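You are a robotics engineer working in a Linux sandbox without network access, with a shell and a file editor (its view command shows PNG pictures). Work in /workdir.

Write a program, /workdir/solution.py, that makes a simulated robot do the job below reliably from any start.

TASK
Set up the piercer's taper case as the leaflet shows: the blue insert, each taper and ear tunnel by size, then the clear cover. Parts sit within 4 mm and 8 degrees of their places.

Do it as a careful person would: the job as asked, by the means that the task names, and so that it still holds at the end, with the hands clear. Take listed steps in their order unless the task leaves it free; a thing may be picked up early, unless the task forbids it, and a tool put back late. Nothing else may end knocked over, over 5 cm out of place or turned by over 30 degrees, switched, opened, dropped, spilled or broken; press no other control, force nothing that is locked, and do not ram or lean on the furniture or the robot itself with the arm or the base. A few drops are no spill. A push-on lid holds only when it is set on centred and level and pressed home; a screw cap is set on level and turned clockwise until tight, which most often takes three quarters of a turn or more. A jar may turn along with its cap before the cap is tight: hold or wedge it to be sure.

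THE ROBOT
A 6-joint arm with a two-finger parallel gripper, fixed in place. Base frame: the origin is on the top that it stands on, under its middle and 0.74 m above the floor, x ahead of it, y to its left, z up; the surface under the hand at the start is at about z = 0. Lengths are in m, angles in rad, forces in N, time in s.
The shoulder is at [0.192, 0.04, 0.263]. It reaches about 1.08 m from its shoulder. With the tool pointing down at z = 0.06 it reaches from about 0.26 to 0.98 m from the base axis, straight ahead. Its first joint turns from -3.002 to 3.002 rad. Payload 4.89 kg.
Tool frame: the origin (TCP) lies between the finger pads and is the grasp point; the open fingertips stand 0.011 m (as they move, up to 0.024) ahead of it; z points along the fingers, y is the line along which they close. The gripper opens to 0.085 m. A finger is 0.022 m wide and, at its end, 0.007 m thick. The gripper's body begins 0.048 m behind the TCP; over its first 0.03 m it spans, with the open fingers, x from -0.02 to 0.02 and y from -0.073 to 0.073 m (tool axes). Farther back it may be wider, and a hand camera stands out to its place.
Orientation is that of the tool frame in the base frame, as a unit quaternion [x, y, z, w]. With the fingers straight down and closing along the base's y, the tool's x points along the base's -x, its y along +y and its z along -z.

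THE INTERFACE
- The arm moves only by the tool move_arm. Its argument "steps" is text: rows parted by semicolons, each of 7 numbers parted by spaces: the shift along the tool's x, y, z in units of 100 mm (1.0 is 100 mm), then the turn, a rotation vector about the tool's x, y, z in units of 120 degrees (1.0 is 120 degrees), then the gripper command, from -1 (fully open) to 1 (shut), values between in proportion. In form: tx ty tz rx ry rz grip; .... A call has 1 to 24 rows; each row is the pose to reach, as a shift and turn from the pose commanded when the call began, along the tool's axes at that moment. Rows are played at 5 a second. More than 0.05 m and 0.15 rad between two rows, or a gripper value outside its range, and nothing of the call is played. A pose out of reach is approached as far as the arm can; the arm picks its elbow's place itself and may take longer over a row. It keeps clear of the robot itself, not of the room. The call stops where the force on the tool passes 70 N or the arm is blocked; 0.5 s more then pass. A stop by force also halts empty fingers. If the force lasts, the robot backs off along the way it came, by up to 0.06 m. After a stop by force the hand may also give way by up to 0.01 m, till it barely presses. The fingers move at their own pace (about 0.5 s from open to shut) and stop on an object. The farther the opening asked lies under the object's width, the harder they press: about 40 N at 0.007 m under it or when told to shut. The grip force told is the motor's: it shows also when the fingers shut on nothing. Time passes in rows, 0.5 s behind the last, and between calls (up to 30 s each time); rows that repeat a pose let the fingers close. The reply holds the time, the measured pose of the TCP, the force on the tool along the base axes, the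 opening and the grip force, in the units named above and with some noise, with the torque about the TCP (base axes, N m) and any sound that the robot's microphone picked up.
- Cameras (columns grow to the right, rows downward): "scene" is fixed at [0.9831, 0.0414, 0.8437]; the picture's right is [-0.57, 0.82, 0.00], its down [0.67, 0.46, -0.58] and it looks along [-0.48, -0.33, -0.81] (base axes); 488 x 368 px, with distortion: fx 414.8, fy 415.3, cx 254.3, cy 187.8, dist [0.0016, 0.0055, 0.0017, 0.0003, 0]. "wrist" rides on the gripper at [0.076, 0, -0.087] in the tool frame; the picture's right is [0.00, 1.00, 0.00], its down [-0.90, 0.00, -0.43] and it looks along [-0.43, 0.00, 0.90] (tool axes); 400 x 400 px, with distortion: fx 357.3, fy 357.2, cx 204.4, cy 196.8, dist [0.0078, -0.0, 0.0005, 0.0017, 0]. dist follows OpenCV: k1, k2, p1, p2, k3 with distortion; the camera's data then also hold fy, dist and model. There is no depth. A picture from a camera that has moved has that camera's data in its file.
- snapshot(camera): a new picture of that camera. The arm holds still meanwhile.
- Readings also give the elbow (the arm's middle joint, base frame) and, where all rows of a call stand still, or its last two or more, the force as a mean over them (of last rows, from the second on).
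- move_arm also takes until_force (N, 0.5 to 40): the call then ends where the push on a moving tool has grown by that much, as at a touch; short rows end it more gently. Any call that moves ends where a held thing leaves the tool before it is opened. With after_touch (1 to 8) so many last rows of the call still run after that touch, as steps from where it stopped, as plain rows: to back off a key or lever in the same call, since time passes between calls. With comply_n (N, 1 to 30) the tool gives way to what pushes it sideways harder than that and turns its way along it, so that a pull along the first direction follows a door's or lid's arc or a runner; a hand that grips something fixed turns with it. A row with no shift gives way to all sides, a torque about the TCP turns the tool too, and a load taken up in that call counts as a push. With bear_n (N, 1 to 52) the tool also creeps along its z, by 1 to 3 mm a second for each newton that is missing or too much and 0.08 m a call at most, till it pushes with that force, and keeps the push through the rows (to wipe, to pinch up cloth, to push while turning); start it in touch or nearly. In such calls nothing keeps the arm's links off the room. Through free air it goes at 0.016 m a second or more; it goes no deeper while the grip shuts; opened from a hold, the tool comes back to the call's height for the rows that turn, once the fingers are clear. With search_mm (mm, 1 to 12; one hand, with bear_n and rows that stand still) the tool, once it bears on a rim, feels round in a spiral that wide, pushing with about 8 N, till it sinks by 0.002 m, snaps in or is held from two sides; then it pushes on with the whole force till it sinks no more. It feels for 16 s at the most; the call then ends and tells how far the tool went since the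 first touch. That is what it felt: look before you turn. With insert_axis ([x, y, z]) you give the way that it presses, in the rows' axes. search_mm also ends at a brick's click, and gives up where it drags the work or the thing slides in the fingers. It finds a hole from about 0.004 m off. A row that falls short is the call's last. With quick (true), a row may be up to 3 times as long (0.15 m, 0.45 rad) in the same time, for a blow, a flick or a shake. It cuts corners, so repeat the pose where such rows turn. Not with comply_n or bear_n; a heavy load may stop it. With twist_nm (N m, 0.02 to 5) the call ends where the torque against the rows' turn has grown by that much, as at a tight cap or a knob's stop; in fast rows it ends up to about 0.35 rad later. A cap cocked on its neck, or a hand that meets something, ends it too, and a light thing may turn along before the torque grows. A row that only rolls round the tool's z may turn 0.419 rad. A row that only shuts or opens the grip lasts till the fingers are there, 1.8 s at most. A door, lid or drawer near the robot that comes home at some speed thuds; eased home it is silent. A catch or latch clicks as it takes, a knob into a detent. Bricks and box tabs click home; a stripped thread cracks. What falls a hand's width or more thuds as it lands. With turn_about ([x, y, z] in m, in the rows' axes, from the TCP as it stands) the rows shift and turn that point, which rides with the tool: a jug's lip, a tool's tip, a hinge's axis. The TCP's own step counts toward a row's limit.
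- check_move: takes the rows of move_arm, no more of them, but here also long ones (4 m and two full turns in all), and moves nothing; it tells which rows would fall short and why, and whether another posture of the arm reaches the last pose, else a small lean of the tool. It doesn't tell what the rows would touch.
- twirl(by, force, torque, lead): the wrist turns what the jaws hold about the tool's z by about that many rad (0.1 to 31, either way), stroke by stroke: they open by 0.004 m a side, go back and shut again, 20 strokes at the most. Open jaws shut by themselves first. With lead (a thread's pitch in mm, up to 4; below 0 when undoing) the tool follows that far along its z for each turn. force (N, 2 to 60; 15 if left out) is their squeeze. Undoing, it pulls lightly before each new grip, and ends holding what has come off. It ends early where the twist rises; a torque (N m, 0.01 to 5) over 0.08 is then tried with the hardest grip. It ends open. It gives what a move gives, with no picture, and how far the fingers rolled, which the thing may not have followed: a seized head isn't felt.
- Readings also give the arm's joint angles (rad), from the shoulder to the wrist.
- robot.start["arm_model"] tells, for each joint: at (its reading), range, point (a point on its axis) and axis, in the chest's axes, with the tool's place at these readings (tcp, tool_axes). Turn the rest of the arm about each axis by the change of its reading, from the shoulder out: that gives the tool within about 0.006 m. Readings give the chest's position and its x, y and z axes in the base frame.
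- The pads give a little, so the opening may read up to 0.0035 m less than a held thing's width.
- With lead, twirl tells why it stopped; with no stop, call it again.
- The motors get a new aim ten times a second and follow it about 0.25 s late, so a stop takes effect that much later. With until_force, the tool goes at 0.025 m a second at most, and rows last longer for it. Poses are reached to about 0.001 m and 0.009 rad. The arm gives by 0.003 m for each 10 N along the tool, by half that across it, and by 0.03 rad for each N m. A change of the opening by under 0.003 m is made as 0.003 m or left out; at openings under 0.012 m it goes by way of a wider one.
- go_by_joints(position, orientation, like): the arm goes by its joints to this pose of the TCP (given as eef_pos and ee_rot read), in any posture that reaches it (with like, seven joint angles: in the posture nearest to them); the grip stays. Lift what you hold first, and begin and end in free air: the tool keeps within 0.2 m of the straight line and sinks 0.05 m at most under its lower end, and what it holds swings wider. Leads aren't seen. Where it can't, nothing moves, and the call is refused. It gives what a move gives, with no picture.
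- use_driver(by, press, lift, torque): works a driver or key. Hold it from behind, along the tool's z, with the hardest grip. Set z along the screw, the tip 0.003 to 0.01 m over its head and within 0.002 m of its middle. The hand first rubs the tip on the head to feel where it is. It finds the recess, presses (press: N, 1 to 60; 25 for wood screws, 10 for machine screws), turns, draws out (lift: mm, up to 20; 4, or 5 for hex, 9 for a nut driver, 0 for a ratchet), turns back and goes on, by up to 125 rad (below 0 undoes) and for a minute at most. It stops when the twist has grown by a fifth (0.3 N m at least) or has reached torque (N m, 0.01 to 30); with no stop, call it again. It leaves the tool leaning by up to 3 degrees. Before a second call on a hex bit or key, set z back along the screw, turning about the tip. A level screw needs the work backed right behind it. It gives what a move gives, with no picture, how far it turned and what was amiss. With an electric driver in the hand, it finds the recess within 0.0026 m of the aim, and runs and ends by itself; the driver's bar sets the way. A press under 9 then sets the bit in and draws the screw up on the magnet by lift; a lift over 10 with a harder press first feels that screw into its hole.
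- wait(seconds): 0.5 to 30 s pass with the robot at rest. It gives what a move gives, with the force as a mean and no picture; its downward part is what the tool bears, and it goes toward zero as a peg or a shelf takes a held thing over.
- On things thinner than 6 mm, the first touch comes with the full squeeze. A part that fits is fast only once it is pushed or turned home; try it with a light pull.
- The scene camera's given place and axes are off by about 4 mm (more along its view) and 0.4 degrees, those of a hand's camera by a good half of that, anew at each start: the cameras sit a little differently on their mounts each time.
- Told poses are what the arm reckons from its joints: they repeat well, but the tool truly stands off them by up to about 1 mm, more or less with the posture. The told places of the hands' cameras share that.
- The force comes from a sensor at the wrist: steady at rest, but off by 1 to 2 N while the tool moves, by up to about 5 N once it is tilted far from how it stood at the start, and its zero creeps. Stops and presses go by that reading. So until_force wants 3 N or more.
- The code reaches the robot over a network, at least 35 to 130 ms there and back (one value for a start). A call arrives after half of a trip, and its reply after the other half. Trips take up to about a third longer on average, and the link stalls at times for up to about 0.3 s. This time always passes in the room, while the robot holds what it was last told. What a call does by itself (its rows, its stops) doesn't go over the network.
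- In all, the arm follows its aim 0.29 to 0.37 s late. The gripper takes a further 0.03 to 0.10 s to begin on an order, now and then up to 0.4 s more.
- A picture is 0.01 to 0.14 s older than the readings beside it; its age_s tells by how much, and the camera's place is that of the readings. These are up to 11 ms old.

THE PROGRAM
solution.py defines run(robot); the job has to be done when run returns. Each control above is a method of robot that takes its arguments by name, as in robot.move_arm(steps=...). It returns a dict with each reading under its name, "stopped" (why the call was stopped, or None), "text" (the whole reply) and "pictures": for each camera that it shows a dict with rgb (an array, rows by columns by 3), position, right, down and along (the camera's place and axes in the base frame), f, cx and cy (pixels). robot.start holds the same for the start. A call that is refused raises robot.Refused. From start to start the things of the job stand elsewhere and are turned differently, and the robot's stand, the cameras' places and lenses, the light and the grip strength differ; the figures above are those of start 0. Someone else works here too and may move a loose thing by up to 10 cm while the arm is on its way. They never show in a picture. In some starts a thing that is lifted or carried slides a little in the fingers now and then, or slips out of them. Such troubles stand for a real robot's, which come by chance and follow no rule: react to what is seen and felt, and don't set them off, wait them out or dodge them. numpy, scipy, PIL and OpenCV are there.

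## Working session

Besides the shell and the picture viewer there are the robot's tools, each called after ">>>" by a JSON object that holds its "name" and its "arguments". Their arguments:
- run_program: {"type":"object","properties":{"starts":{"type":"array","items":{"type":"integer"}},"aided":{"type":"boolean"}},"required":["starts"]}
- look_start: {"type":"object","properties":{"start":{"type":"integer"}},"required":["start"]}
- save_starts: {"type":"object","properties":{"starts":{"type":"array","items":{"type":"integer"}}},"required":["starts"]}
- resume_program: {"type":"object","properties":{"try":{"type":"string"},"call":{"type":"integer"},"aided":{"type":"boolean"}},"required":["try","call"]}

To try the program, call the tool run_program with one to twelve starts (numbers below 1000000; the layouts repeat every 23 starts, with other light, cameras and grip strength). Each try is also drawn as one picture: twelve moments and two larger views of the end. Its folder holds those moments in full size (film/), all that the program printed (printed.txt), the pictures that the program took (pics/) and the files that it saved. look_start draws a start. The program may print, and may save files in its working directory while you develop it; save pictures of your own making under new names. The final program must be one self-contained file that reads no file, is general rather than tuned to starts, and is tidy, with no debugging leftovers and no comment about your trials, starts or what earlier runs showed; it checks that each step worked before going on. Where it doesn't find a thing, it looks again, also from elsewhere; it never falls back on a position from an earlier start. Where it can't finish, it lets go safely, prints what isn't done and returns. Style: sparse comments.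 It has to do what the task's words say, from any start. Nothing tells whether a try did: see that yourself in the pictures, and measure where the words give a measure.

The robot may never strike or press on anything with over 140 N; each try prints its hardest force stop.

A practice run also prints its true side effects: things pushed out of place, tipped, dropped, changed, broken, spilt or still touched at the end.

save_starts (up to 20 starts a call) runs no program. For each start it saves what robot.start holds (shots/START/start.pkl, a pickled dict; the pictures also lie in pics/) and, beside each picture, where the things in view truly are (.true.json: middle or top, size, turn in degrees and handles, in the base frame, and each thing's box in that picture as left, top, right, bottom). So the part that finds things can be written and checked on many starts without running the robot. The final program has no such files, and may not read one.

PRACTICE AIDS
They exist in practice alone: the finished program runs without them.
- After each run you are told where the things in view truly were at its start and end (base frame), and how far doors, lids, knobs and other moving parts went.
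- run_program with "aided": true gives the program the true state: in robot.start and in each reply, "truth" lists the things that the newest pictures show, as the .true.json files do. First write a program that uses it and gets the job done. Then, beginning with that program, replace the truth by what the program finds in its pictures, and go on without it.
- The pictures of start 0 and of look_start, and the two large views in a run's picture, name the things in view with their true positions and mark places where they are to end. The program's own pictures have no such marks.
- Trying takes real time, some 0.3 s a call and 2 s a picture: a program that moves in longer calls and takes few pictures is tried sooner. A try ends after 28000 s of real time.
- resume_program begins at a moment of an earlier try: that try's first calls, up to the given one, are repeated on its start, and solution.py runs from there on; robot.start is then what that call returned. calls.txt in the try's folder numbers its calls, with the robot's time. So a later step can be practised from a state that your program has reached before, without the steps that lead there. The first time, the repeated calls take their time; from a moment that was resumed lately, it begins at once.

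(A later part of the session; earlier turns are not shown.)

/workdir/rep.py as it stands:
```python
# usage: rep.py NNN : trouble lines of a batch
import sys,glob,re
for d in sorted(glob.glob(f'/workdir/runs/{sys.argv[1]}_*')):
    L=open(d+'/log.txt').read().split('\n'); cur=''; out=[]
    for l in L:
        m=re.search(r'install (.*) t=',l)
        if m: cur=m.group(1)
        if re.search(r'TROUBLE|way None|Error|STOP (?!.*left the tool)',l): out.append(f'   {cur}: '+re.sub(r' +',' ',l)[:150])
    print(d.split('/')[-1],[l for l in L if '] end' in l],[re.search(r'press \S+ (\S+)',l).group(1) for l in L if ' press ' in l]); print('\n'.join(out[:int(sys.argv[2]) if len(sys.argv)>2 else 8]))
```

>>> {"name": "run_program", "arguments": {"starts": [156,153,163,164,165,166,167,168,169,170,171,172], "aided": true}}

```text
start 156: the program ran to its end; ended at 1165 s after 600 calls; force stops 0; side effects: none; picture: runs/038_start156/film.png
truly, at the start (base frame, m): taper case middle [0.709, -0.142, 0.007], turned 1.0 degrees; taper insert middle [0.687, -0.3, 0.008], turned -176.0 degrees; taper middle [0.944, -0.213, 0.041], turned 179.0 degrees; ear tunnel middle [0.562, -0.201, 0.008], turned 158.0 degrees; taper middle [0.887, -0.27, 0.042], turned 179.0 degrees; ear tunnel middle [0.533, -0.272, 0.008], turned -163.0 degrees; taper middle [0.999, -0.272, 0.044], turned 179.0 degrees; ear tunnel middle [0.34, -0.066, 0.008], turned 20.0 degrees; taper middle [1.0, -0.214, 0.045], turned 179.0 degrees; ear tunnel middle [0.379, -0.197, 0.011], turned 19.0 degrees; taper middle [0.943, -0.271, 0.047], turned 179.0 degrees; ear tunnel middle [0.47, -0.199, 0.011], turned -171.0 degrees; taper middle [0.926, -0.112, 0.042], turned -3.0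 degrees; ear tunnel middle [0.403, -0.146, 0.014], turned -121.0 degrees; case cover middle [0.421, -0.386, 0.058], turned -13.0 degrees; drip board middle [0.421, -0.138, 0.003], turned 178.0 degrees
truly, at the end (base frame, m): taper case middle [0.707, -0.141, 0.007], turned 1.0 degrees; taper insert middle [0.707, -0.119, 0.012], turned 1.0 degrees; taper middle [0.619, -0.121, 0.039], turned 60.0 degrees; ear tunnel middle [0.62, -0.167, 0.012], turned -157.0 degrees; taper middle [0.651, -0.121, 0.04], turned -134.0 degrees; ear tunnel middle [0.652, -0.166, 0.012], turned -177.0 degrees; taper middle [0.685, -0.119, 0.042], turned -15.0 degrees; ear tunnel middle [0.686, -0.165, 0.012], turned -118.0 degrees; taper middle [0.72, -0.118, 0.043], turned -15.0 degrees; ear tunnel middle [0.72, -0.164, 0.012], turned -134.0 degrees; taper middle [0.756, -0.118, 0.045], turned -15.0 degrees; ear tunnel middle [0.757, -0.163, 0.012], turned -12.0 degrees; taper middle [0.792, -0.117, 0.046], turned 87.0 degrees; ear tunnel middle [0.794, -0.163, 0.012], turned -86.0 degrees; case cover middle [0.707, -0.141, 0.062], turned 2.0 degrees; drying rack middle [0.943, -0.242, 0.009], turned 179.0 degrees
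The case is set up.

start 153: the program ran to its end; ended at 1153 s after 579 calls; force stops 0; side effects: none; picture: runs/038_start153/film.png
truly, at the start (base frame, m): taper case middle [0.616, -0.164, 0.007], turned 92.0 degrees; taper insert middle [0.646, -0.329, 0.008], turned 0.0 degrees; taper middle [0.932, -0.189, 0.041], turned 177.0 degrees; ear tunnel middle [0.509, -0.282, 0.008], turned 40.0 degrees; taper middle [0.873, -0.244, 0.042], turned 177.0 degrees; ear tunnel middle [0.497, -0.163, 0.01], turned -23.0 degrees; taper middle [0.984, -0.251, 0.044], turned 177.0 degrees; taper middle [0.988, -0.193, 0.045], turned 177.0 degrees; taper middle [0.929, -0.247, 0.047], turned 177.0 degrees; ear tunnel middle [0.473, -0.211, 0.014], turned -58.0 degrees; taper middle [0.843, -0.126, 0.042], turned 117.0 degrees; ear tunnel middle [0.41, -0.146, 0.012], turned 113.0 degrees; case cover middle [0.443, -0.464, 0.058], turned 93.0 degrees; drip board middle [0.412, -0.206, 0.003], turned -174.0 degrees
truly, at the end (base frame, m): taper case middle [0.616, -0.16, 0.007], turned 92.0 degrees; taper insert middle [0.594, -0.162, 0.012], turned 92.0 degrees; taper middle [0.599, -0.25, 0.039], turned 59.0 degrees; ear tunnel middle [0.643, -0.248, 0.012], turned -153.0 degrees; taper middle [0.596, -0.218, 0.04], turned 89.0 degrees; ear tunnel middle [0.642, -0.216, 0.012], turned 59.0 degrees; taper middle [0.595, -0.184, 0.042], turned 75.0 degrees; ear tunnel middle [0.641, -0.182, 0.012], turned 31.0 degrees; taper middle [0.593, -0.15, 0.043], turned 89.0 degrees; ear tunnel middle [0.639, -0.147, 0.012], turned -69.0 degrees; taper middle [0.592, -0.113, 0.045], turned 89.0 degrees; ear tunnel middle [0.637, -0.111, 0.012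], turned -57.0 degrees; taper middle [0.591, -0.076, 0.046], turned -151.0 degrees; ear tunnel middle [0.636, -0.074, 0.012], turned -124.0 degrees; case cover middle [0.616, -0.16, 0.062], turned 92.0 degrees; drip board middle [0.412, -0.206, 0.003], turned -174.0 degrees
Trying again, as the 12 mm ear tunnel is no longer where it was.
The case is set up.

start 163: the program ran to its end; ended at 1064 s after 557 calls; force stops 0; side effects: none; picture: runs/038_start163/film.png
truly, at the start (base frame, m): taper case middle [0.692, -0.198, 0.007], turned -180.0 degrees; taper insert middle [0.721, -0.336, 0.008], turned 177.0 degrees; taper middle [0.935, -0.232, 0.041], turned -144.0 degrees; ear tunnel middle [0.439, -0.244, 0.014], turned 179.0 degrees; taper middle [0.925, -0.312, 0.042], turned -144.0 degrees; ear tunnel middle [0.494, -0.191, 0.014], turned 179.0 degrees; taper middle [1.015, -0.245, 0.044], turned -144.0 degrees; ear tunnel middle [0.435, -0.035, 0.008], turned 42.0 degrees; taper middle [0.98, -0.199, 0.045], turned -144.0 degrees; ear tunnel middle [0.378, -0.216, 0.014], turned -53.0 degrees; taper middle [0.97, -0.279, 0.047], turned -144.0 degrees; ear tunnel middle [0.493, -0.245, 0.014], turned 179.0 degrees; taper middle [0.896, -0.02, 0.042], turned -28.0 degrees; ear tunnel middle [0.575, -0.016, 0.008], turned 169.0 degrees; case cover middle [0.383, -0.376, 0.058], turned 160.0 degrees; drip board middle [0.439, -0.217, 0.003], turned 179.0 degrees
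truly, at the end (base frame, m): taper case middle [0.687, -0.199, 0.007], turned 180.0 degrees; taper insert middle [0.687, -0.22, 0.012], turned 180.0 degrees; taper middle [0.775, -0.221, 0.039], turned -54.0 degrees; ear tunnel middle [0.775, -0.175, 0.012], turned 179.0 degrees; taper middle [0.742, -0.221, 0.04], turned -171.0 degrees; ear tunnel middle [0.743, -0.175, 0.012], turned 154.0 degrees; taper middle [0.708, -0.22, 0.042], turned -83.0 degrees; ear tunnel middle [0.709, -0.174, 0.012], turned 36.0 degrees; taper middle [0.674, -0.22, 0.043], turned -99.0 degrees; ear tunnel middle [0.674, -0.174, 0.012], turned -79.0 degrees; taper middle [0.638, -0.22, 0.045], turned 16.0 degrees; ear tunnel middle [0.638, -0.174, 0.012], turned 154.0 degrees; taper middle [0.6, -0.22, 0.046], turned 62.0 degrees; ear tunnel middle [0.601, -0.174, 0.012], turned -157.0 degrees; case cover middle [0.686, -0.199, 0.062], turned -180.0 degrees; drying rack middle [0.953, -0.256, 0.009], turned -143.0 degrees
Trying again, as the load slipped.
Trying again, as the 14 mm ear tunnel is no longer where it was.
The case is set up.

start 164: the program ran to its end; ended at 1118 s after 545 calls; force stops 0; side effects: none; picture: runs/038_start164/film.png
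truly, at the start (base frame, m): taper case middle [0.705, -0.111, 0.007], turned 43.0 degrees; taper insert middle [0.723, -0.286, 0.008], turned -4.0 degrees; taper middle [0.959, -0.188, 0.041], turned 165.0 degrees; ear tunnel middle [0.409, -0.245, 0.014], turned 101.0 degrees; taper middle [0.891, -0.23, 0.042], turned 165.0 degrees; ear tunnel middle [0.529, -0.124, 0.008], turned 74.0 degrees; taper middle [0.999, -0.258, 0.044], turned 165.0 degrees; ear tunnel middle [0.463, 0.027, 0.008], turned -24.0 degrees; taper middle [1.014, -0.202, 0.045], turned 165.0 degrees; ear tunnel middle [0.322, -0.226, 0.008], turned -177.0 degrees; taper middle [0.945, -0.244, 0.047], turned 165.0 degrees; ear tunnel middle [0.498, -0.231, 0.014], turned -83.0 degrees; taper middle [0.896, -0.096, 0.042], turned -83.0 degrees; ear tunnel middle [0.419, -0.177, 0.014], turned 136.0 degrees; case cover middle [0.425, -0.39, 0.058], turned 162.0 degrees; drip board middle [0.428, -0.218, 0.003], turned -177.0 degrees
truly, at the end (base frame, m): taper case middle [0.704, -0.111, 0.007], turned 43.0 degrees; taper insert middle [0.689, -0.096, 0.012], turned 43.0 degrees; taper middle [0.625, -0.156, 0.039], turned 179.0 degrees; ear tunnel middle [0.656, -0.189, 0.012], turned -81.0 degrees; taper middle [0.648, -0.134, 0.04], turned 74.0 degrees; ear tunnel middle [0.68, -0.167, 0.012], turned 18.0 degrees; taper middle [0.673, -0.11, 0.042], turned 29.0 degrees; ear tunnel middle [0.704, -0.144, 0.012], turned -96.0 degrees; taper middle [0.699, -0.086, 0.043], turned 74.0 degrees; ear tunnel middle [0.729, -0.12, 0.012], turned 127.0 degrees; taper middle [0.726, -0.062, 0.045], turned -139.0 degrees; ear tunnel middle [0.756, -0.096, 0.012], turned -120.0 degrees; taper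 middle [0.752, -0.037, 0.046], turned -174.0 degrees; ear tunnel middle [0.783, -0.07, 0.012], turned 95.0 degrees; case cover middle [0.703, -0.112, 0.062], turned -136.0 degrees; drying rack middle [0.952, -0.216, 0.009], turned 165.0 degrees
The case is set up.

start 165: the program ran to its end; ended at 966 s after 510 calls; force stops 0; side effects: none; picture: runs/038_start165/film.png
truly, at the start (base frame, m): taper case middle [0.695, -0.147, 0.007], turned 91.0 degrees; taper insert middle [0.717, -0.351, 0.008], turned -24.0 degrees; taper middle [0.936, -0.112, 0.041], turned -156.0 degrees; ear tunnel middle [0.446, -0.303, 0.008], turned -1.0 degrees; taper middle [0.908, -0.188, 0.042], turned -156.0 degrees; ear tunnel middle [0.517, -0.188, 0.014], turned 80.0 degrees; taper middle [1.011, -0.142, 0.044], turned -156.0 degrees; ear tunnel middle [0.416, -0.096, 0.014], turned 112.0 degrees; taper middle [0.987, -0.089, 0.045], turned -156.0 degrees; ear tunnel middle [0.351, -0.292, 0.008], turned 68.0 degrees; taper middle [0.959, -0.165, 0.047], turned -156.0 degrees; ear tunnel middle [0.517, -0.312, 0.008], turned -42.0 degrees; taper middle [0.885, -0.135, 0.048], turned -156.0 degrees; case cover middle [0.425, -0.406, 0.058], turned 0.0 degrees; drip board middle [0.443, -0.159, 0.003], turned 152.0 degrees; drying rack middle [0.948, -0.139, 0.009], turned -156.0 degrees
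truly, at the end (base frame, m): taper case middle [0.695, -0.147, 0.007], turned 91.0 degrees; taper insert middle [0.674, -0.148, 0.012], turned 91.0 degrees; taper middle [0.674, -0.236, 0.039], turned 129.0 degrees; ear tunnel middle [0.72, -0.235, 0.012], turned -106.0 degrees; taper middle [0.674, -0.204, 0.04], turned -126.0 degrees; ear tunnel middle [0.72, -0.203, 0.012], turned 104.0 degrees; taper middle [0.674, -0.17, 0.042], turned 84.0 degrees; ear tunnel middle [0.719, -0.168, 0.012], turned 136.0 degrees; taper middle [0.673, -0.135, 0.043], turned 114.0 degrees; ear tunnel middle [0.719, -0.135, 0.012], turned 33.0 degrees; taper middle [0.673, -0.099, 0.045], turned 115.0 degrees; ear tunnel middle [0.718, -0.098, 0.012], turned -116.0 degrees; taper middle [0.672, -0.063, 0.046], turned -66.0 degrees; ear tunnel middle [0.718, -0.061, 0.012], turned 17.0 degrees; case cover middle [0.695, -0.148, 0.062], turned -90.0 degrees; leaflet middle [0.797, -0.534, 0.133], turned -178.0 degrees
The case is set up.

start 166: the program ran to its end; ended at 1117 s after 573 calls; force stops 0; side effects: none; picture: runs/038_start166/film.png
truly, at the start (base frame, m): taper case middle [0.604, -0.132, 0.007], turned 139.0 degrees; taper insert middle [0.603, -0.327, 0.008], turned 178.0 degrees; taper middle [0.851, -0.229, 0.041], turned -172.0 degrees; ear tunnel middle [0.311, -0.252, 0.014], turned 28.0 degrees; taper middle [0.803, -0.294, 0.042], turned -172.0 degrees; ear tunnel middle [0.441, -0.134, 0.008], turned 66.0 degrees; taper middle [0.914, -0.279, 0.044], turned -172.0 degrees; taper middle [0.906, -0.222, 0.045], turned -172.0 degrees; ear tunnel middle [0.235, -0.254, 0.009], turned -97.0 degrees; taper middle [0.858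, -0.287, 0.047], turned -172.0 degrees; ear tunnel middle [0.422, -0.248, 0.011], turned -98.0 degrees; taper middle [0.824, -0.084, 0.042], turned 50.0 degrees; case cover middle [0.326, -0.379, 0.058], turned 11.0 degrees; drip board middle [0.334, -0.224, 0.003], turned 179.0 degrees
truly, at the end (base frame, m): taper case middle [0.603, -0.132, 0.007], turned 139.0 degrees; taper insert middle [0.589, -0.148, 0.012], turned 139.0 degrees; taper middle [0.655, -0.207, 0.039], turned -78.0 degrees; ear tunnel middle [0.685, -0.171, 0.012], turned 32.0 degrees; taper middle [0.631, -0.185, 0.04], turned -79.0 degrees; ear tunnel middle [0.661, -0.15, 0.012], turned 40.0 degrees; taper middle [0.605, -0.162, 0.042], turned -93.0 degrees; ear tunnel middle [0.635, -0.128, 0.012], turned -121.0 degrees; taper middle [0.578, -0.14, 0.043], turned -79.0 degrees; ear tunnel middle [0.609, -0.105, 0.012], turned 94.0 degrees; taper middle [0.552, -0.116, 0.045], turned -79.0 degrees; ear tunnel middle [0.582, -0.081, 0.012], turned 111.0 degrees; taper middle [0.523, -0.091, 0.046], turned 143.0 degrees; ear tunnel middle [0.553, -0.057, 0.012], turned -140.0 degrees; case cover middle [0.604, -0.133, 0.062], turned -41.0 degrees; drying rack middle [0.854, -0.258, 0.009], turned -173.0 degrees
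Trying again, as the insert is no longer where it was.
The case is set up.

start 167: the program ran to its end; ended at 1117 s after 576 calls; force stops 0; side effects: none; picture: runs/038_start167/film.png
truly, at the start (base frame, m): taper case middle [0.6, -0.157, 0.007], turned -180.0 degrees; taper insert middle [0.613, -0.279, 0.008], turned -164.0 degrees; taper middle [0.887, -0.202, 0.041], turned 163.0 degrees; ear tunnel middle [0.334, -0.169, 0.014], turned 121.0 degrees; taper middle [0.816, -0.24, 0.042], turned 163.0 degrees; ear tunnel middle [0.509, -0.032, 0.008], turned -129.0 degrees; taper middle [0.923, -0.274, 0.044], turned 163.0 degrees; ear tunnel middle [0.193, -0.171, 0.008], turned 60.0 degrees; taper middle [0.94, -0.218, 0.045], turned 163.0 degrees; ear tunnel middle [0.299, -0.184, 0.014], turned -142.0 degrees; taper middle [0.87, -0.257, 0.047], turned 163.0 degrees; ear tunnel middle [0.409, -0.191, 0.012], turned -4.0 degrees; taper middle [0.771, 0.019, 0.042], turned -79.0 degrees; ear tunnel middle [0.374, -0.103, 0.014], turned -62.0 degrees; case cover middle [0.278, -0.35, 0.058], turned -5.0 degrees; twine reel middle [0.24, -0.51, 0.03], turned 130.0 degrees
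truly, at the end (base frame, m): taper case middle [0.598, -0.157, 0.007], turned 180.0 degrees; taper insert middle [0.598, -0.179, 0.012], turned 180.0 degrees; taper middle [0.685, -0.179, 0.039], turned -138.0 degrees; ear tunnel middle [0.686, -0.134, 0.012], turned -180.0 degrees; taper middle [0.654, -0.179, 0.04], turned -137.0 degrees; ear tunnel middle [0.654, -0.133, 0.012], turned -157.0 degrees; taper middle [0.62, -0.179, 0.042], turned 159.0 degrees; ear tunnel middle [0.621, -0.133, 0.012], turned -149.0 degrees; taper middle [0.585, -0.178, 0.043], turned -107.0 degrees; ear tunnel middle [0.586, -0.132, 0.012], turned -126.0 degrees; taper middle [0.548, -0.179, 0.045], turned -107.0 degrees; ear tunnel middle [0.549, -0.132, 0.012], turned 170.0 degrees; taper middle [0.511, -0.178, 0.046], turned -170.0 degrees; ear tunnel middle [0.513, -0.132, 0.012], turned -21.0 degrees; case cover middle [0.598, -0.156, 0.062], turned 0.0 degrees; drying rack middle [0.878, -0.229, 0.009], turned 163.0 degrees
Trying again, as the load slipped.
Trying again, as the load slipped.
Trying again, as something is in the way.
The case is set up.

start 168: the program ran to its end; ended at 1116 s after 586 calls; force stops 0; side effects: none; picture: runs/038_start168/film.png
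truly, at the start (base frame, m): taper case middle [0.659, -0.144, 0.007], turned -49.0 degrees; taper insert middle [0.667, -0.345, 0.008], turned 2.0 degrees; taper middle [0.915, -0.226, 0.041], turned -173.0 degrees; ear tunnel middle [0.385, -0.217, 0.014], turned 179.0 degrees; taper middle [0.867, -0.291, 0.042], turned -173.0 degrees; ear tunnel middle [0.525, -0.311, 0.008], turned 129.0 degrees; taper middle [0.978, -0.277, 0.044], turned -173.0 degrees; taper middle [0.971, -0.219, 0.045], turned -173.0 degrees; ear tunnel middle [0.343, -0.225, 0.014], turned 66.0 degrees; taper middle [0.922, -0.284, 0.047], turned -173.0 degrees; ear tunnel middle [0.425, -0.25, 0.012], turned 36.0 degrees; taper middle [0.881, -0.123, 0.042], turned -75.0 degrees; ear tunnel middle [0.397, -0.128, 0.011], turned 34.0 degrees; case cover middle [0.359, -0.372, 0.058], turned -165.0 degrees; drip board middle [0.386, -0.19, 0.003], turned 179.0 degrees
truly, at the end (base frame, m): taper case middle [0.659, -0.144, 0.007], turned -49.0 degrees; taper insert middle [0.676, -0.13, 0.012], turned -49.0 degrees; taper middle [0.619, -0.064, 0.039], turned -87.0 degrees; ear tunnel middle [0.584, -0.093, 0.012], turned 175.0 degrees; taper middle [0.64, -0.088, 0.04], turned -87.0 degrees; ear tunnel middle [0.604, -0.118, 0.012], turned 99.0 degrees; taper middle [0.662, -0.113, 0.042], turned -72.0 degrees; ear tunnel middle [0.626, -0.143, 0.012], turned 27.0 degrees; taper middle [0.685, -0.14, 0.043], turned -72.0 degrees; ear tunnel middle [0.65, -0.169, 0.012], turned 37.0 degrees; taper middle [0.708, -0.166, 0.045], turned -87.0 degrees; ear tunnel middle [0.673, -0.197, 0.012], turned 149.0 degrees; taper middle [0.733, -0.194, 0.046], turned 10.0 degrees; ear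 tunnel middle [0.698, -0.224, 0.012], turned 87.0 degrees; case cover middle [0.66, -0.144, 0.062], turned 131.0 degrees; drying rack middle [0.919, -0.255, 0.009], turned -173.0 degrees
Trying again, as the 20 mm ear tunnel does not go in.
The case is set up.

start 169: the program ran to its end; ended at 1090 s after 539 calls; force stops 0; side effects: none; picture: runs/038_start169/film.png
truly, at the start (base frame, m): taper case middle [0.664, -0.157, 0.007], turned 85.0 degrees; taper insert middle [0.7, -0.325, 0.008], turned 180.0 degrees; taper middle [0.962, -0.178, 0.041], turned 170.0 degrees; ear tunnel middle [0.46, -0.228, 0.014], turned -180.0 degrees; taper middle [0.897, -0.225, 0.042], turned 170.0 degrees; ear tunnel middle [0.536, -0.085, 0.008], turned 117.0 degrees; taper middle [1.007, -0.245, 0.044], turned 170.0 degrees; ear tunnel middle [0.363, -0.209, 0.008], turned 97.0 degrees; taper middle [1.017, -0.188, 0.045], turned 170.0 degrees; ear tunnel middle [0.348, -0.16, 0.008], turned -119.0 degrees; taper middle [0.952, -0.235, 0.047], turned 170.0 degrees; ear tunnel middle [0.514, -0.228, 0.014], turned -180.0 degrees; taper middle [0.813, -0.135, 0.042], turned -102.0 degrees; ear tunnel middle [0.487, -0.025, 0.008], turned -84.0 degrees; case cover middle [0.439, -0.393, 0.058], turned 157.0 degrees; twine reel middle [0.34, -0.56, 0.03], turned 130.0 degrees
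truly, at the end (base frame, m): taper case middle [0.665, -0.153, 0.007], turned 85.0 degrees; taper insert middle [0.643, -0.152, 0.014], turned 85.0 degrees; taper middle [0.634, -0.24, 0.039], turned -135.0 degrees; ear tunnel middle [0.681, -0.243, 0.012], turned 175.0 degrees; taper middle [0.637, -0.208, 0.04], turned -106.0 degrees; ear tunnel middle [0.685, -0.211, 0.012], turned 50.0 degrees; taper middle [0.64, -0.174, 0.042], turned 59.0 degrees; ear tunnel middle [0.687, -0.177, 0.012], turned -23.0 degrees; taper middle [0.643, -0.139, 0.043], turned 74.0 degrees; ear tunnel middle [0.691, -0.143, 0.012], turned -102.0 degrees; taper middle [0.647, -0.103, 0.045], turned 135.0 degrees; ear tunnel middle [0.694, -0.107, 0.012], turned 174.0 degrees; taper middle [0.65, -0.067, 0.046], turned -16.0 degrees; ear tunnel middle [0.697, -0.07, 0.012], turned -53.0 degrees; case cover middle [0.665, -0.152, 0.062], turned 85.0 degrees; drip board middle [0.46, -0.201, 0.003], turned 180.0 degrees
The case is set up.

start 170: the program ran to its end; ended at 1181 s after 569 calls; force stops 0; side effects: none; picture: runs/038_start170/film.png
truly, at the start (base frame, m): taper case middle [0.643, -0.197, 0.007], turned 62.0 degrees; taper insert middle [0.657, -0.39, 0.008], turned -173.0 degrees; taper middle [0.889, -0.219, 0.041], turned 160.0 degrees; ear tunnel middle [0.389, -0.227, 0.014], turned 178.0 degrees; taper middle [0.816, -0.253, 0.042], turned 160.0 degrees; ear tunnel middle [0.522, -0.01, 0.008], turned -101.0 degrees; taper middle [0.921, -0.293, 0.044], turned 160.0 degrees; ear tunnel middle [0.344, -0.166, 0.014], turned -172.0 degrees; taper middle [0.942, -0.238, 0.045], turned 160.0 degrees; ear tunnel middle [0.335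, -0.225, 0.014], turned 178.0 degrees; taper middle [0.869, -0.273, 0.047], turned 160.0 degrees; ear tunnel middle [0.469, -0.211, 0.014], turned 172.0 degrees; taper middle [0.886, -0.105, 0.011], turned 163.0 degrees; ear tunnel middle [0.472, -0.015, 0.008], turned 83.0 degrees; case cover middle [0.366, -0.362, 0.058], turned 168.0 degrees; twine reel middle [0.29, -0.56, 0.03], turned 130.0 degrees
truly, at the end (base frame, m): taper case middle [0.643, -0.196, 0.007], turned 62.0 degrees; taper insert middle [0.624, -0.187, 0.012], turned 62.0 degrees; taper middle [0.584, -0.265, 0.039], turned 28.0 degrees; ear tunnel middle [0.623, -0.285, 0.012], turned -15.0 degrees; taper middle [0.599, -0.237, 0.04], turned -123.0 degrees; ear tunnel middle [0.639, -0.258, 0.012], turned -154.0 degrees; taper middle [0.614, -0.207, 0.042], turned -153.0 degrees; ear tunnel middle [0.655, -0.227, 0.012], turned 159.0 degrees; taper middle [0.63, -0.176, 0.043], turned -124.0 degrees; ear tunnel middle [0.671, -0.197, 0.012], turned 140.0 degrees; taper middle [0.647, -0.144, 0.045], turned -123.0 degrees; ear tunnel middle [0.688, -0.164, 0.012], turned 149.0 degrees; taper middle [0.664, -0.11, 0.046], turned -39.0 degrees; ear tunnel middle [0.705, -0.132, 0.012], turned 89.0 degrees; case cover middle [0.644, -0.197, 0.062], turned -118.0 degrees; leaflet middle [0.722, -0.538, 0.133], turned -180.0 degrees
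The case is set up.

start 171: the program ran to its end; ended at 847 s after 495 calls; force stops 0; side effects: none; picture: runs/038_start171/film.png
truly, at the start (base frame, m): taper case middle [0.637, -0.08, 0.007], turned -65.0 degrees; taper insert middle [0.568, -0.263, 0.008], turned 2.0 degrees; taper middle [0.871, -0.17, 0.041], turned 171.0 degrees; ear tunnel middle [0.348, -0.156, 0.014], turned 108.0 degrees; taper middle [0.807, -0.219, 0.042], turned 171.0 degrees; ear tunnel middle [0.46, -0.011, 0.008], turned 144.0 degrees; taper middle [0.917, -0.236, 0.044], turned 171.0 degrees; ear tunnel middle [0.332, -0.053, 0.008], turned 117.0 degrees; taper middle [0.926, -0.179, 0.045], turned 171.0 degrees; ear tunnel middle [0.306, -0.178, 0.014], turned -180.0 degrees; taper middle [0.862, -0.228, 0.047], turned 171.0 degrees; ear tunnel middle [0.414, -0.178, 0.014], turned -180.0 degrees; taper middle [0.841, -0.08, 0.042], turned 30.0 degrees; ear tunnel middle [0.391, -0.056, 0.008], turned -178.0 degrees; case cover middle [0.293, -0.284, 0.058], turned -174.0 degrees; drip board middle [0.36, -0.151, 0.003], turned -180.0 degrees
truly, at the end (base frame, m): taper case middle [0.638, -0.081, 0.007], turned -65.0 degrees; taper insert middle [0.658, -0.071, 0.012], turned -66.0 degrees; taper middle [0.869, -0.592, 0.008], turned -85.0 degrees; ear tunnel middle [0.332, -0.053, 0.008], turned 117.0 degrees; taper middle [0.663, -0.084, 0.043], turned 90.0 degrees; taper middle [0.678, -0.116, 0.045], turned -105.0 degrees; taper middle [0.694, -0.15, 0.046], turned 114.0 degrees; case cover middle [0.293, -0.284, 0.058], turned -174.0 degrees; drying rack middle [0.866, -0.199, 0.009], turned 171.0 degrees
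Trying again, as the load slipped.
Trying again, as the 14 mm taper was not found.
Trying again, as the 14 mm taper was not found.
Trying again, as the 14 mm taper was not found.
Stopped: the 14 mm taper could not be put in.
Not in place: 14 mm taper, 10 mm ear tunnel, 12 mm ear tunnel, 14 mm ear tunnel, 16 mm ear tunnel, 18 mm ear tunnel, 20 mm ear tunnel, cover

start 172: the program ran to its end; ended at 1110 s after 573 calls; force stops 0; side effects: none; picture: runs/038_start172/film.png
truly, at the start (base frame, m): taper case middle [0.604, -0.104, 0.007], turned -75.0 degrees; taper insert middle [0.665, -0.357, 0.008], turned -163.0 degrees; taper middle [0.907, -0.219, 0.041], turned -154.0 degrees; ear tunnel middle [0.41, -0.228, 0.014], turned 180.0 degrees; taper middle [0.882, -0.295, 0.042], turned -154.0 degrees; ear tunnel middle [0.464, -0.174, 0.014], turned 180.0 degrees; taper middle [0.983, -0.247, 0.044], turned -154.0 degrees; ear tunnel middle [0.318, -0.059, 0.008], turned 77.0 degrees; taper middle [0.958, -0.195, 0.045], turned -154.0 degrees; ear tunnel middle [0.298, -0.185, 0.008], turned 36.0 degrees; taper middle [0.933, -0.271, 0.047], turned -154.0 degrees; ear tunnel middle [0.464, -0.228, 0.014], turned 180.0 degrees; taper middle [0.76, -0.207, 0.042], turned 82.0 degrees; ear tunnel middle [0.392, -0.107, 0.008], turned -122.0 degrees; case cover middle [0.369, -0.336, 0.058], turned -174.0 degrees; drip board middle [0.41, -0.201, 0.003], turned 180.0 degrees
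truly, at the end (base frame, m): taper case middle [0.604, -0.105, 0.007], turned -75.0 degrees; taper insert middle [0.626, -0.1, 0.012], turned -75.0 degrees; taper middle [0.603, -0.014, 0.039], turned 146.0 degrees; ear tunnel middle [0.558, -0.026, 0.012], turned -46.0 degrees; taper middle [0.611, -0.045, 0.04], turned -63.0 degrees; ear tunnel middle [0.567, -0.057, 0.012], turned -155.0 degrees; taper middle [0.619, -0.079, 0.042], turned -159.0 degrees; ear tunnel middle [0.575, -0.09, 0.012], turned 53.0 degrees; taper middle [0.629, -0.112, 0.043], turned 116.0 degrees; ear tunnel middle [0.584, -0.124, 0.012], turned 83.0 degrees; taper middle [0.639, -0.147, 0.045], turned -64.0 degrees; ear tunnel middle [0.594, -0.159, 0.012], turned 105.0 degrees; taper middle [0.649, -0.182, 0.046], turned 165.0 degrees; ear tunnel middle [0.604, -0.194, 0.012], turned -88.0 degrees; case cover middle [0.604, -0.106, 0.062], turned 106.0 degrees; drip board middle [0.41, -0.201, 0.003], turned -180.0 degrees
Trying again, as the 14 mm taper slid in the fingers.
Trying again, as the 10 mm ear tunnel is no longer where it was.
The case is set up.
```

```bash
cd /workdir && python3 rep.py 038 6; grep -n "14 mm taper" runs/038_start171/log.txt | head -30
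```

```text
038_start153 ['[579] end 1152.8 cpu=76'] ['0.8', '0.0']
   12 mm ear tunnel: [343] TROUBLE in pick : the 12 mm ear tunnel is no longer where it was w 26.5 at [ 560. -360.2 60.9]
038_start156 ['[600] end 1165.1 cpu=75'] ['-0.5', '-0.1']

038_start163 ['[557] end 1063.5 cpu=70'] ['0.1', '-0.3']
   18 mm taper: [225] TROUBLE in place : the load slipped w 0.0 at [ 963.1 -277.3 146.6]
   14 mm ear tunnel: [366] TROUBLE in pick : the 14 mm ear tunnel is no longer where it was w 29.3 at [434.1 -34.4 61.6]
038_start164 ['[545] end 1118.1 cpu=67'] ['1.0', '0.2']

038_start165 ['[510] end 965.7 cpu=67'] ['0.1', '-0.1']

038_start166 ['[573] end 1117.4 cpu=79'] ['0.7', '0.2']
   insert: [63] TROUBLE in pick : the insert is no longer where it was w 49.2 at [ 602.7 -327.7 60.4]
038_start167 ['[576] end 1116.9 cpu=74'] ['-0.2', '-0.3']
   insert: [71] TROUBLE in feel : the load slipped w 1.6 at [ 600.1 -178.9 73.6]
   14 mm taper: [174] TROUBLE in place : the load slipped w 0.0 at [ 790.8 -232.7 147.6]
   14 mm ear tunnel: [380] STOP None | ["out of reach, approached as far as the arm can: row 18 (row 18: the arm would meet the robot's body; short by 0.006 m and 0.0 rad)
   14 mm ear tunnel: [380] TROUBLE in pick : something is in the way w 29.2 at [ 193.7 -174.7 78.9]
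038_start168 ['[586] end 1115.5 cpu=86'] ['0.5', '-0.1']
   20 mm ear tunnel: [497] TROUBLE in place : the 20 mm ear tunnel does not go in w 22.4 at [ 695.7 -229.6 44. ]
038_start169 ['[539] end 1089.7 cpu=71'] ['0.8', '-0.1']

038_start170 ['[569] end 1181.4 cpu=79'] ['-0.1', '-0.1']

038_start171 ['[495] end 847.2 cpu=77'] ['0.2']
   14 mm taper: [169] TROUBLE in place : the load slipped w 0.0 at [ 898.7 -224.5 146.4]
   14 mm taper: [243] TROUBLE in locate : the 14 mm taper was not found w 85.2 at [748.7 80.1 322.9]
   14 mm taper: [421] TROUBLE in locate : the 14 mm taper was not found w 85.2 at [748.8 79.9 323.2]
   14 mm taper: [494] TROUBLE in locate : the 14 mm taper was not found w 85.2 at [750.8 67.2 323.1]
   14 mm taper: [494] Error Traceback (most recent call last):
038_start172 ['[573] end 1109.5 cpu=71'] ['0.7', '0.0']
   14 mm taper: [177] TROUBLE in check_hold : the 14 mm taper slid in the fingers w 15.7 at [620.8 -83.6 124.3]
   10 mm ear tunnel: [330] TROUBLE in pick : the 10 mm ear tunnel is no longer where it was w 24.8 at [ 409.2 -228.4 66.9]
23:[41]  search 14 mm taper q 0.65 (915.0,-235.8,43.4) tilt 0 err [-2.   0.2 -0.6] true tilt 0 cpu=35
95:[154] install 14 mm taper t=308.9 cpu=55
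96:[160]   settle 14 mm taper q 0.50 (916.9,-235.6,43.4) tilt 0 err [-0.1  0.4 -0.6] true tilt 0
97:[160]  located 14 mm taper (916.9,-235.6,43.4) tilt 0 err [-0.1  0.4 -0.6] true tilt 0
99:[162]  pick 14 mm taper t=324.1 cpu=56
101:[165]   track 14 mm taper True q 0.51 (916.8,-235.8,43.4) tilt 0 err [-0.2  0.2 -0.6] true tilt 0
103:[168]  place 14 mm taper t=337.6 cpu=56
108:[170] TRUTH 14 mm taper moved [0.909, -0.304, 0.007] -> [0.863, -0.537, 0.008] tilt 91
110:[171] TRUTH 14 mm taper moved [0.863, -0.537, 0.008] -> [0.869, -0.592, 0.008] tilt 90
112:[171] install 14 mm taper t=342.1 cpu=56
113:[177]   settle 14 mm taper q -1.00 None
116:[243]  TROUBLE in locate : the 14 mm taper was not found w 85.2 at [748.7  80.1 322.9]
186:[349] install 14 mm taper t=639.1 cpu=66
187:[355]   settle 14 mm taper q -1.00 None
190:[421]  TROUBLE in locate : the 14 mm taper was not found w 85.2 at [748.8  79.9 323.2]
191:[421] install 14 mm taper t=738.3 cpu=70
192:[427]   settle 14 mm taper q -1.00 None
195:[494]  TROUBLE in locate : the 14 mm taper was not found w 85.2 at [750.8  67.2 323.1]
202:<run_path>.Trouble: the 14 mm taper could not be put in
```

View /workdir/runs/038_start171/film.png

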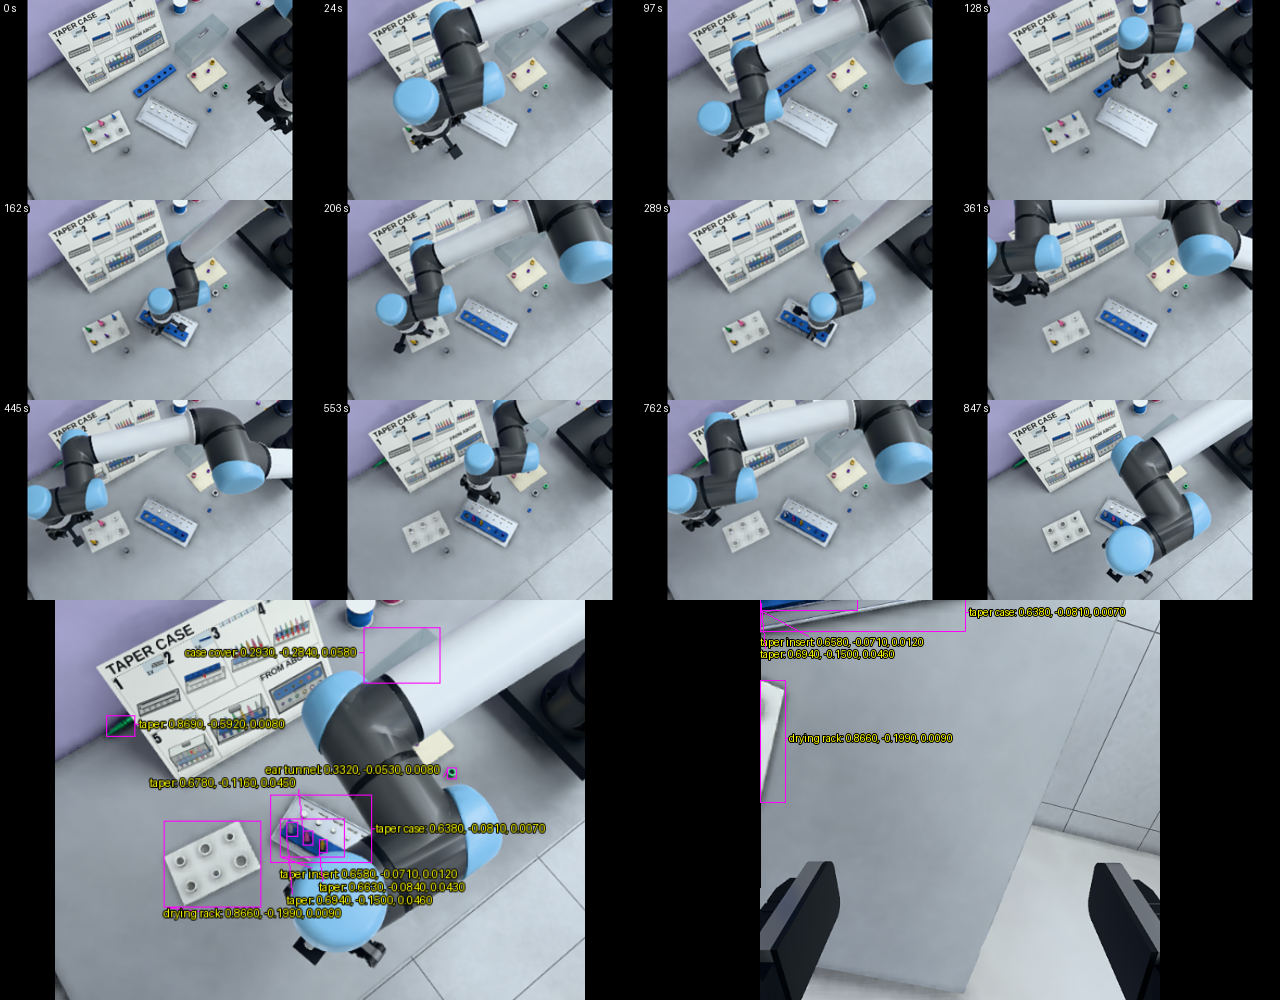

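```bash
cd /workdir && grep -n -i "insert" runs/038_start169/log.txt | cut -c1-220 | head -60
```

```text
6:[41]   settle insert q 0.92 (700.6,-324.5,7.5) yaw -179.9 tilt 0.0 err [ 0.6  0.5 -0.5] true yaw 180.0 tilt 0
7:[41]   settle insert q 0.64 (735.5,-324.9,7.5) yaw -179.8 tilt 0.0 err [35.5  0.1 -0.5] true yaw 180.0 tilt 0
8:[41]   settle insert q 0.70 (665.6,-324.5,7.5) yaw -179.8 tilt 0.0 err [-34.4   0.5  -0.5] true yaw 180.0 tilt 0
9:[41]  search insert q 0.92 (700.6,-324.5,7.5) yaw -179.9 tilt 0.0 err [ 0.6  0.5 -0.5] true yaw 180.0 tilt 0 cpu=22
32:[53] install insert t=116.6 cpu=40
33:[59]   settle insert q 0.91 (700.5,-324.7,7.5) yaw 179.9 tilt 0.0 err [ 0.5  0.3 -0.5] true yaw 180.0 tilt 0
34:[59]  located insert (700.5,-324.7,7.5) yaw 179.9 tilt 0.0 err [ 0.5  0.3 -0.5] true yaw 180.0 tilt 0
36:[61]  pick insert t=130.6 cpu=41
38:[64]   track insert True q 0.90 (700.6,-325.3,7.5) yaw 179.8 tilt 0.0 err [ 0.6 -0.3 -0.5] true yaw 180.0 tilt 0
40:[67]  place insert t=145.3 cpu=41
53:[90]   settle insert q 0.77 (642.6,-154.0,11.5) yaw 84.6 tilt 0.0 err [ 0.6  0.  -2.5] true yaw 85.0 tilt 3
54:[90]  seated insert True q 0.81 (642.6,-154.0,11.5) yaw 84.6 tilt 0.0 err [ 0.6  0.  -2.5] true yaw 85.0 tilt 3 off [-1.   1.1  0. ]
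67:[109]   track insert True q 0.73 (642.7,-154.2,11.5) yaw 84.6 tilt 0.0 err [ 0.7 -0.2 -2.5] true yaw 85.0 tilt 3
69:[111]   track insert True q 0.71 (642.4,-154.2,11.5) yaw 84.6 tilt 0.0 err [ 0.4 -0.2 -2.5] true yaw 85.0 tilt 3
73:[121]  track insert True q 0.70 (642.0,-153.0,11.5) yaw 85.3 tilt 0.0 err [ 0.   1.  -2.5] true yaw 85.0 tilt 3
87:[139]   track insert True q 0.75 (642.4,-154.2,11.5) yaw 84.7 tilt 0.0 err [ 0.4 -0.2 -2.5] true yaw 85.0 tilt 3
89:[141]   track insert True q 0.72 (642.5,-154.4,11.5) yaw 84.7 tilt 0.0 err [ 0.5 -0.4 -2.5] true yaw 85.0 tilt 3
93:[151]  track insert True q 0.70 (643.0,-153.4,11.5) yaw 84.9 tilt 0.0 err [ 1.   0.6 -2.5] true yaw 85.0 tilt 2
107:[172]   track insert True q 0.79 (642.6,-154.6,11.5) yaw 84.7 tilt 0.0 err [ 0.6 -0.6 -2.5] true yaw 85.0 tilt 2
109:[174]   track insert True q 0.74 (642.4,-155.0,11.5) yaw 84.7 tilt 0.0 err [ 0.4 -1.  -2.5] true yaw 85.0 tilt 2
113:[184]  track insert True q 0.66 (642.9,-153.3,11.5) yaw 84.6 tilt 0.0 err [ 0.9  0.7 -2.5] true yaw 85.0 tilt 2
127:[205]   track insert True q 0.79 (642.4,-154.7,11.5) yaw 84.7 tilt 0.0 err [ 0.4 -0.7 -2.5] true yaw 85.0 tilt 2
129:[207]   track insert True q 0.73 (642.2,-155.0,11.5) yaw 84.8 tilt 0.0 err [ 0.2 -1.  -2.5] true yaw 85.0 tilt 2
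133:[217]  track insert True q 0.64 (642.9,-153.3,11.5) yaw 84.6 tilt 0.0 err [ 0.9  0.7 -2.5] true yaw 85.0 tilt 2
147:[236]   track insert True q 0.76 (642.1,-154.6,11.5) yaw 84.6 tilt 0.0 err [ 0.1 -0.6 -2.5] true yaw 85.0 tilt 2
149:[238]   track insert True q 0.75 (642.1,-154.4,11.5) yaw 84.6 tilt 0.0 err [ 0.1 -0.4 -2.5] true yaw 85.0 tilt 2
153:[248]  track insert True q 0.62 (642.7,-153.4,11.5) yaw 84.7 tilt 0.0 err [ 0.7  0.6 -2.5] true yaw 85.0 tilt 2
167:[266]   track insert True q 0.71 (642.2,-154.6,11.5) yaw 84.6 tilt 0.0 err [ 0.2 -0.6 -2.5] true yaw 85.0 tilt 2
169:[268]   track insert True q 0.67 (641.9,-154.9,11.5) yaw 84.7 tilt 0.0 err [-0.1 -0.9 -2.5] true yaw 85.0 tilt 2
173:[278]  track insert True q 0.64 (642.4,-154.4,11.5) yaw 84.6 tilt 0.0 err [ 0.4 -0.4 -2.5] true yaw 85.0 tilt 2
311:[502]  track insert True q 0.44 (641.9,-153.5,11.5) yaw 84.8 tilt 0.0 err [-0.1  0.5 -2.5] true yaw 85.0 tilt 2
313:[502]  track insert True q 0.43 (641.9,-153.5,11.5) yaw 84.8 tilt 0.0 err [-0.1  0.5 -2.5] true yaw 85.0 tilt 2
315:[502]  track insert True q 0.43 (641.9,-153.5,11.5) yaw 84.8 tilt 0.0 err [-0.1  0.5 -2.5] true yaw 85.0 tilt 2
317:[502]  track insert True q 0.43 (641.9,-153.5,11.5) yaw 84.8 tilt 0.0 err [-0.1  0.5 -2.5] true yaw 85.0 tilt 2
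319:[502]  track insert True q 0.43 (641.9,-153.5,11.5) yaw 84.8 tilt 0.0 err [-0.1  0.5 -2.5] true yaw 85.0 tilt 2
321:[502]  track insert True q 0.43 (641.9,-153.5,11.5) yaw 84.8 tilt 0.0 err [-0.1  0.5 -2.5] true yaw 85.0 tilt 2
```

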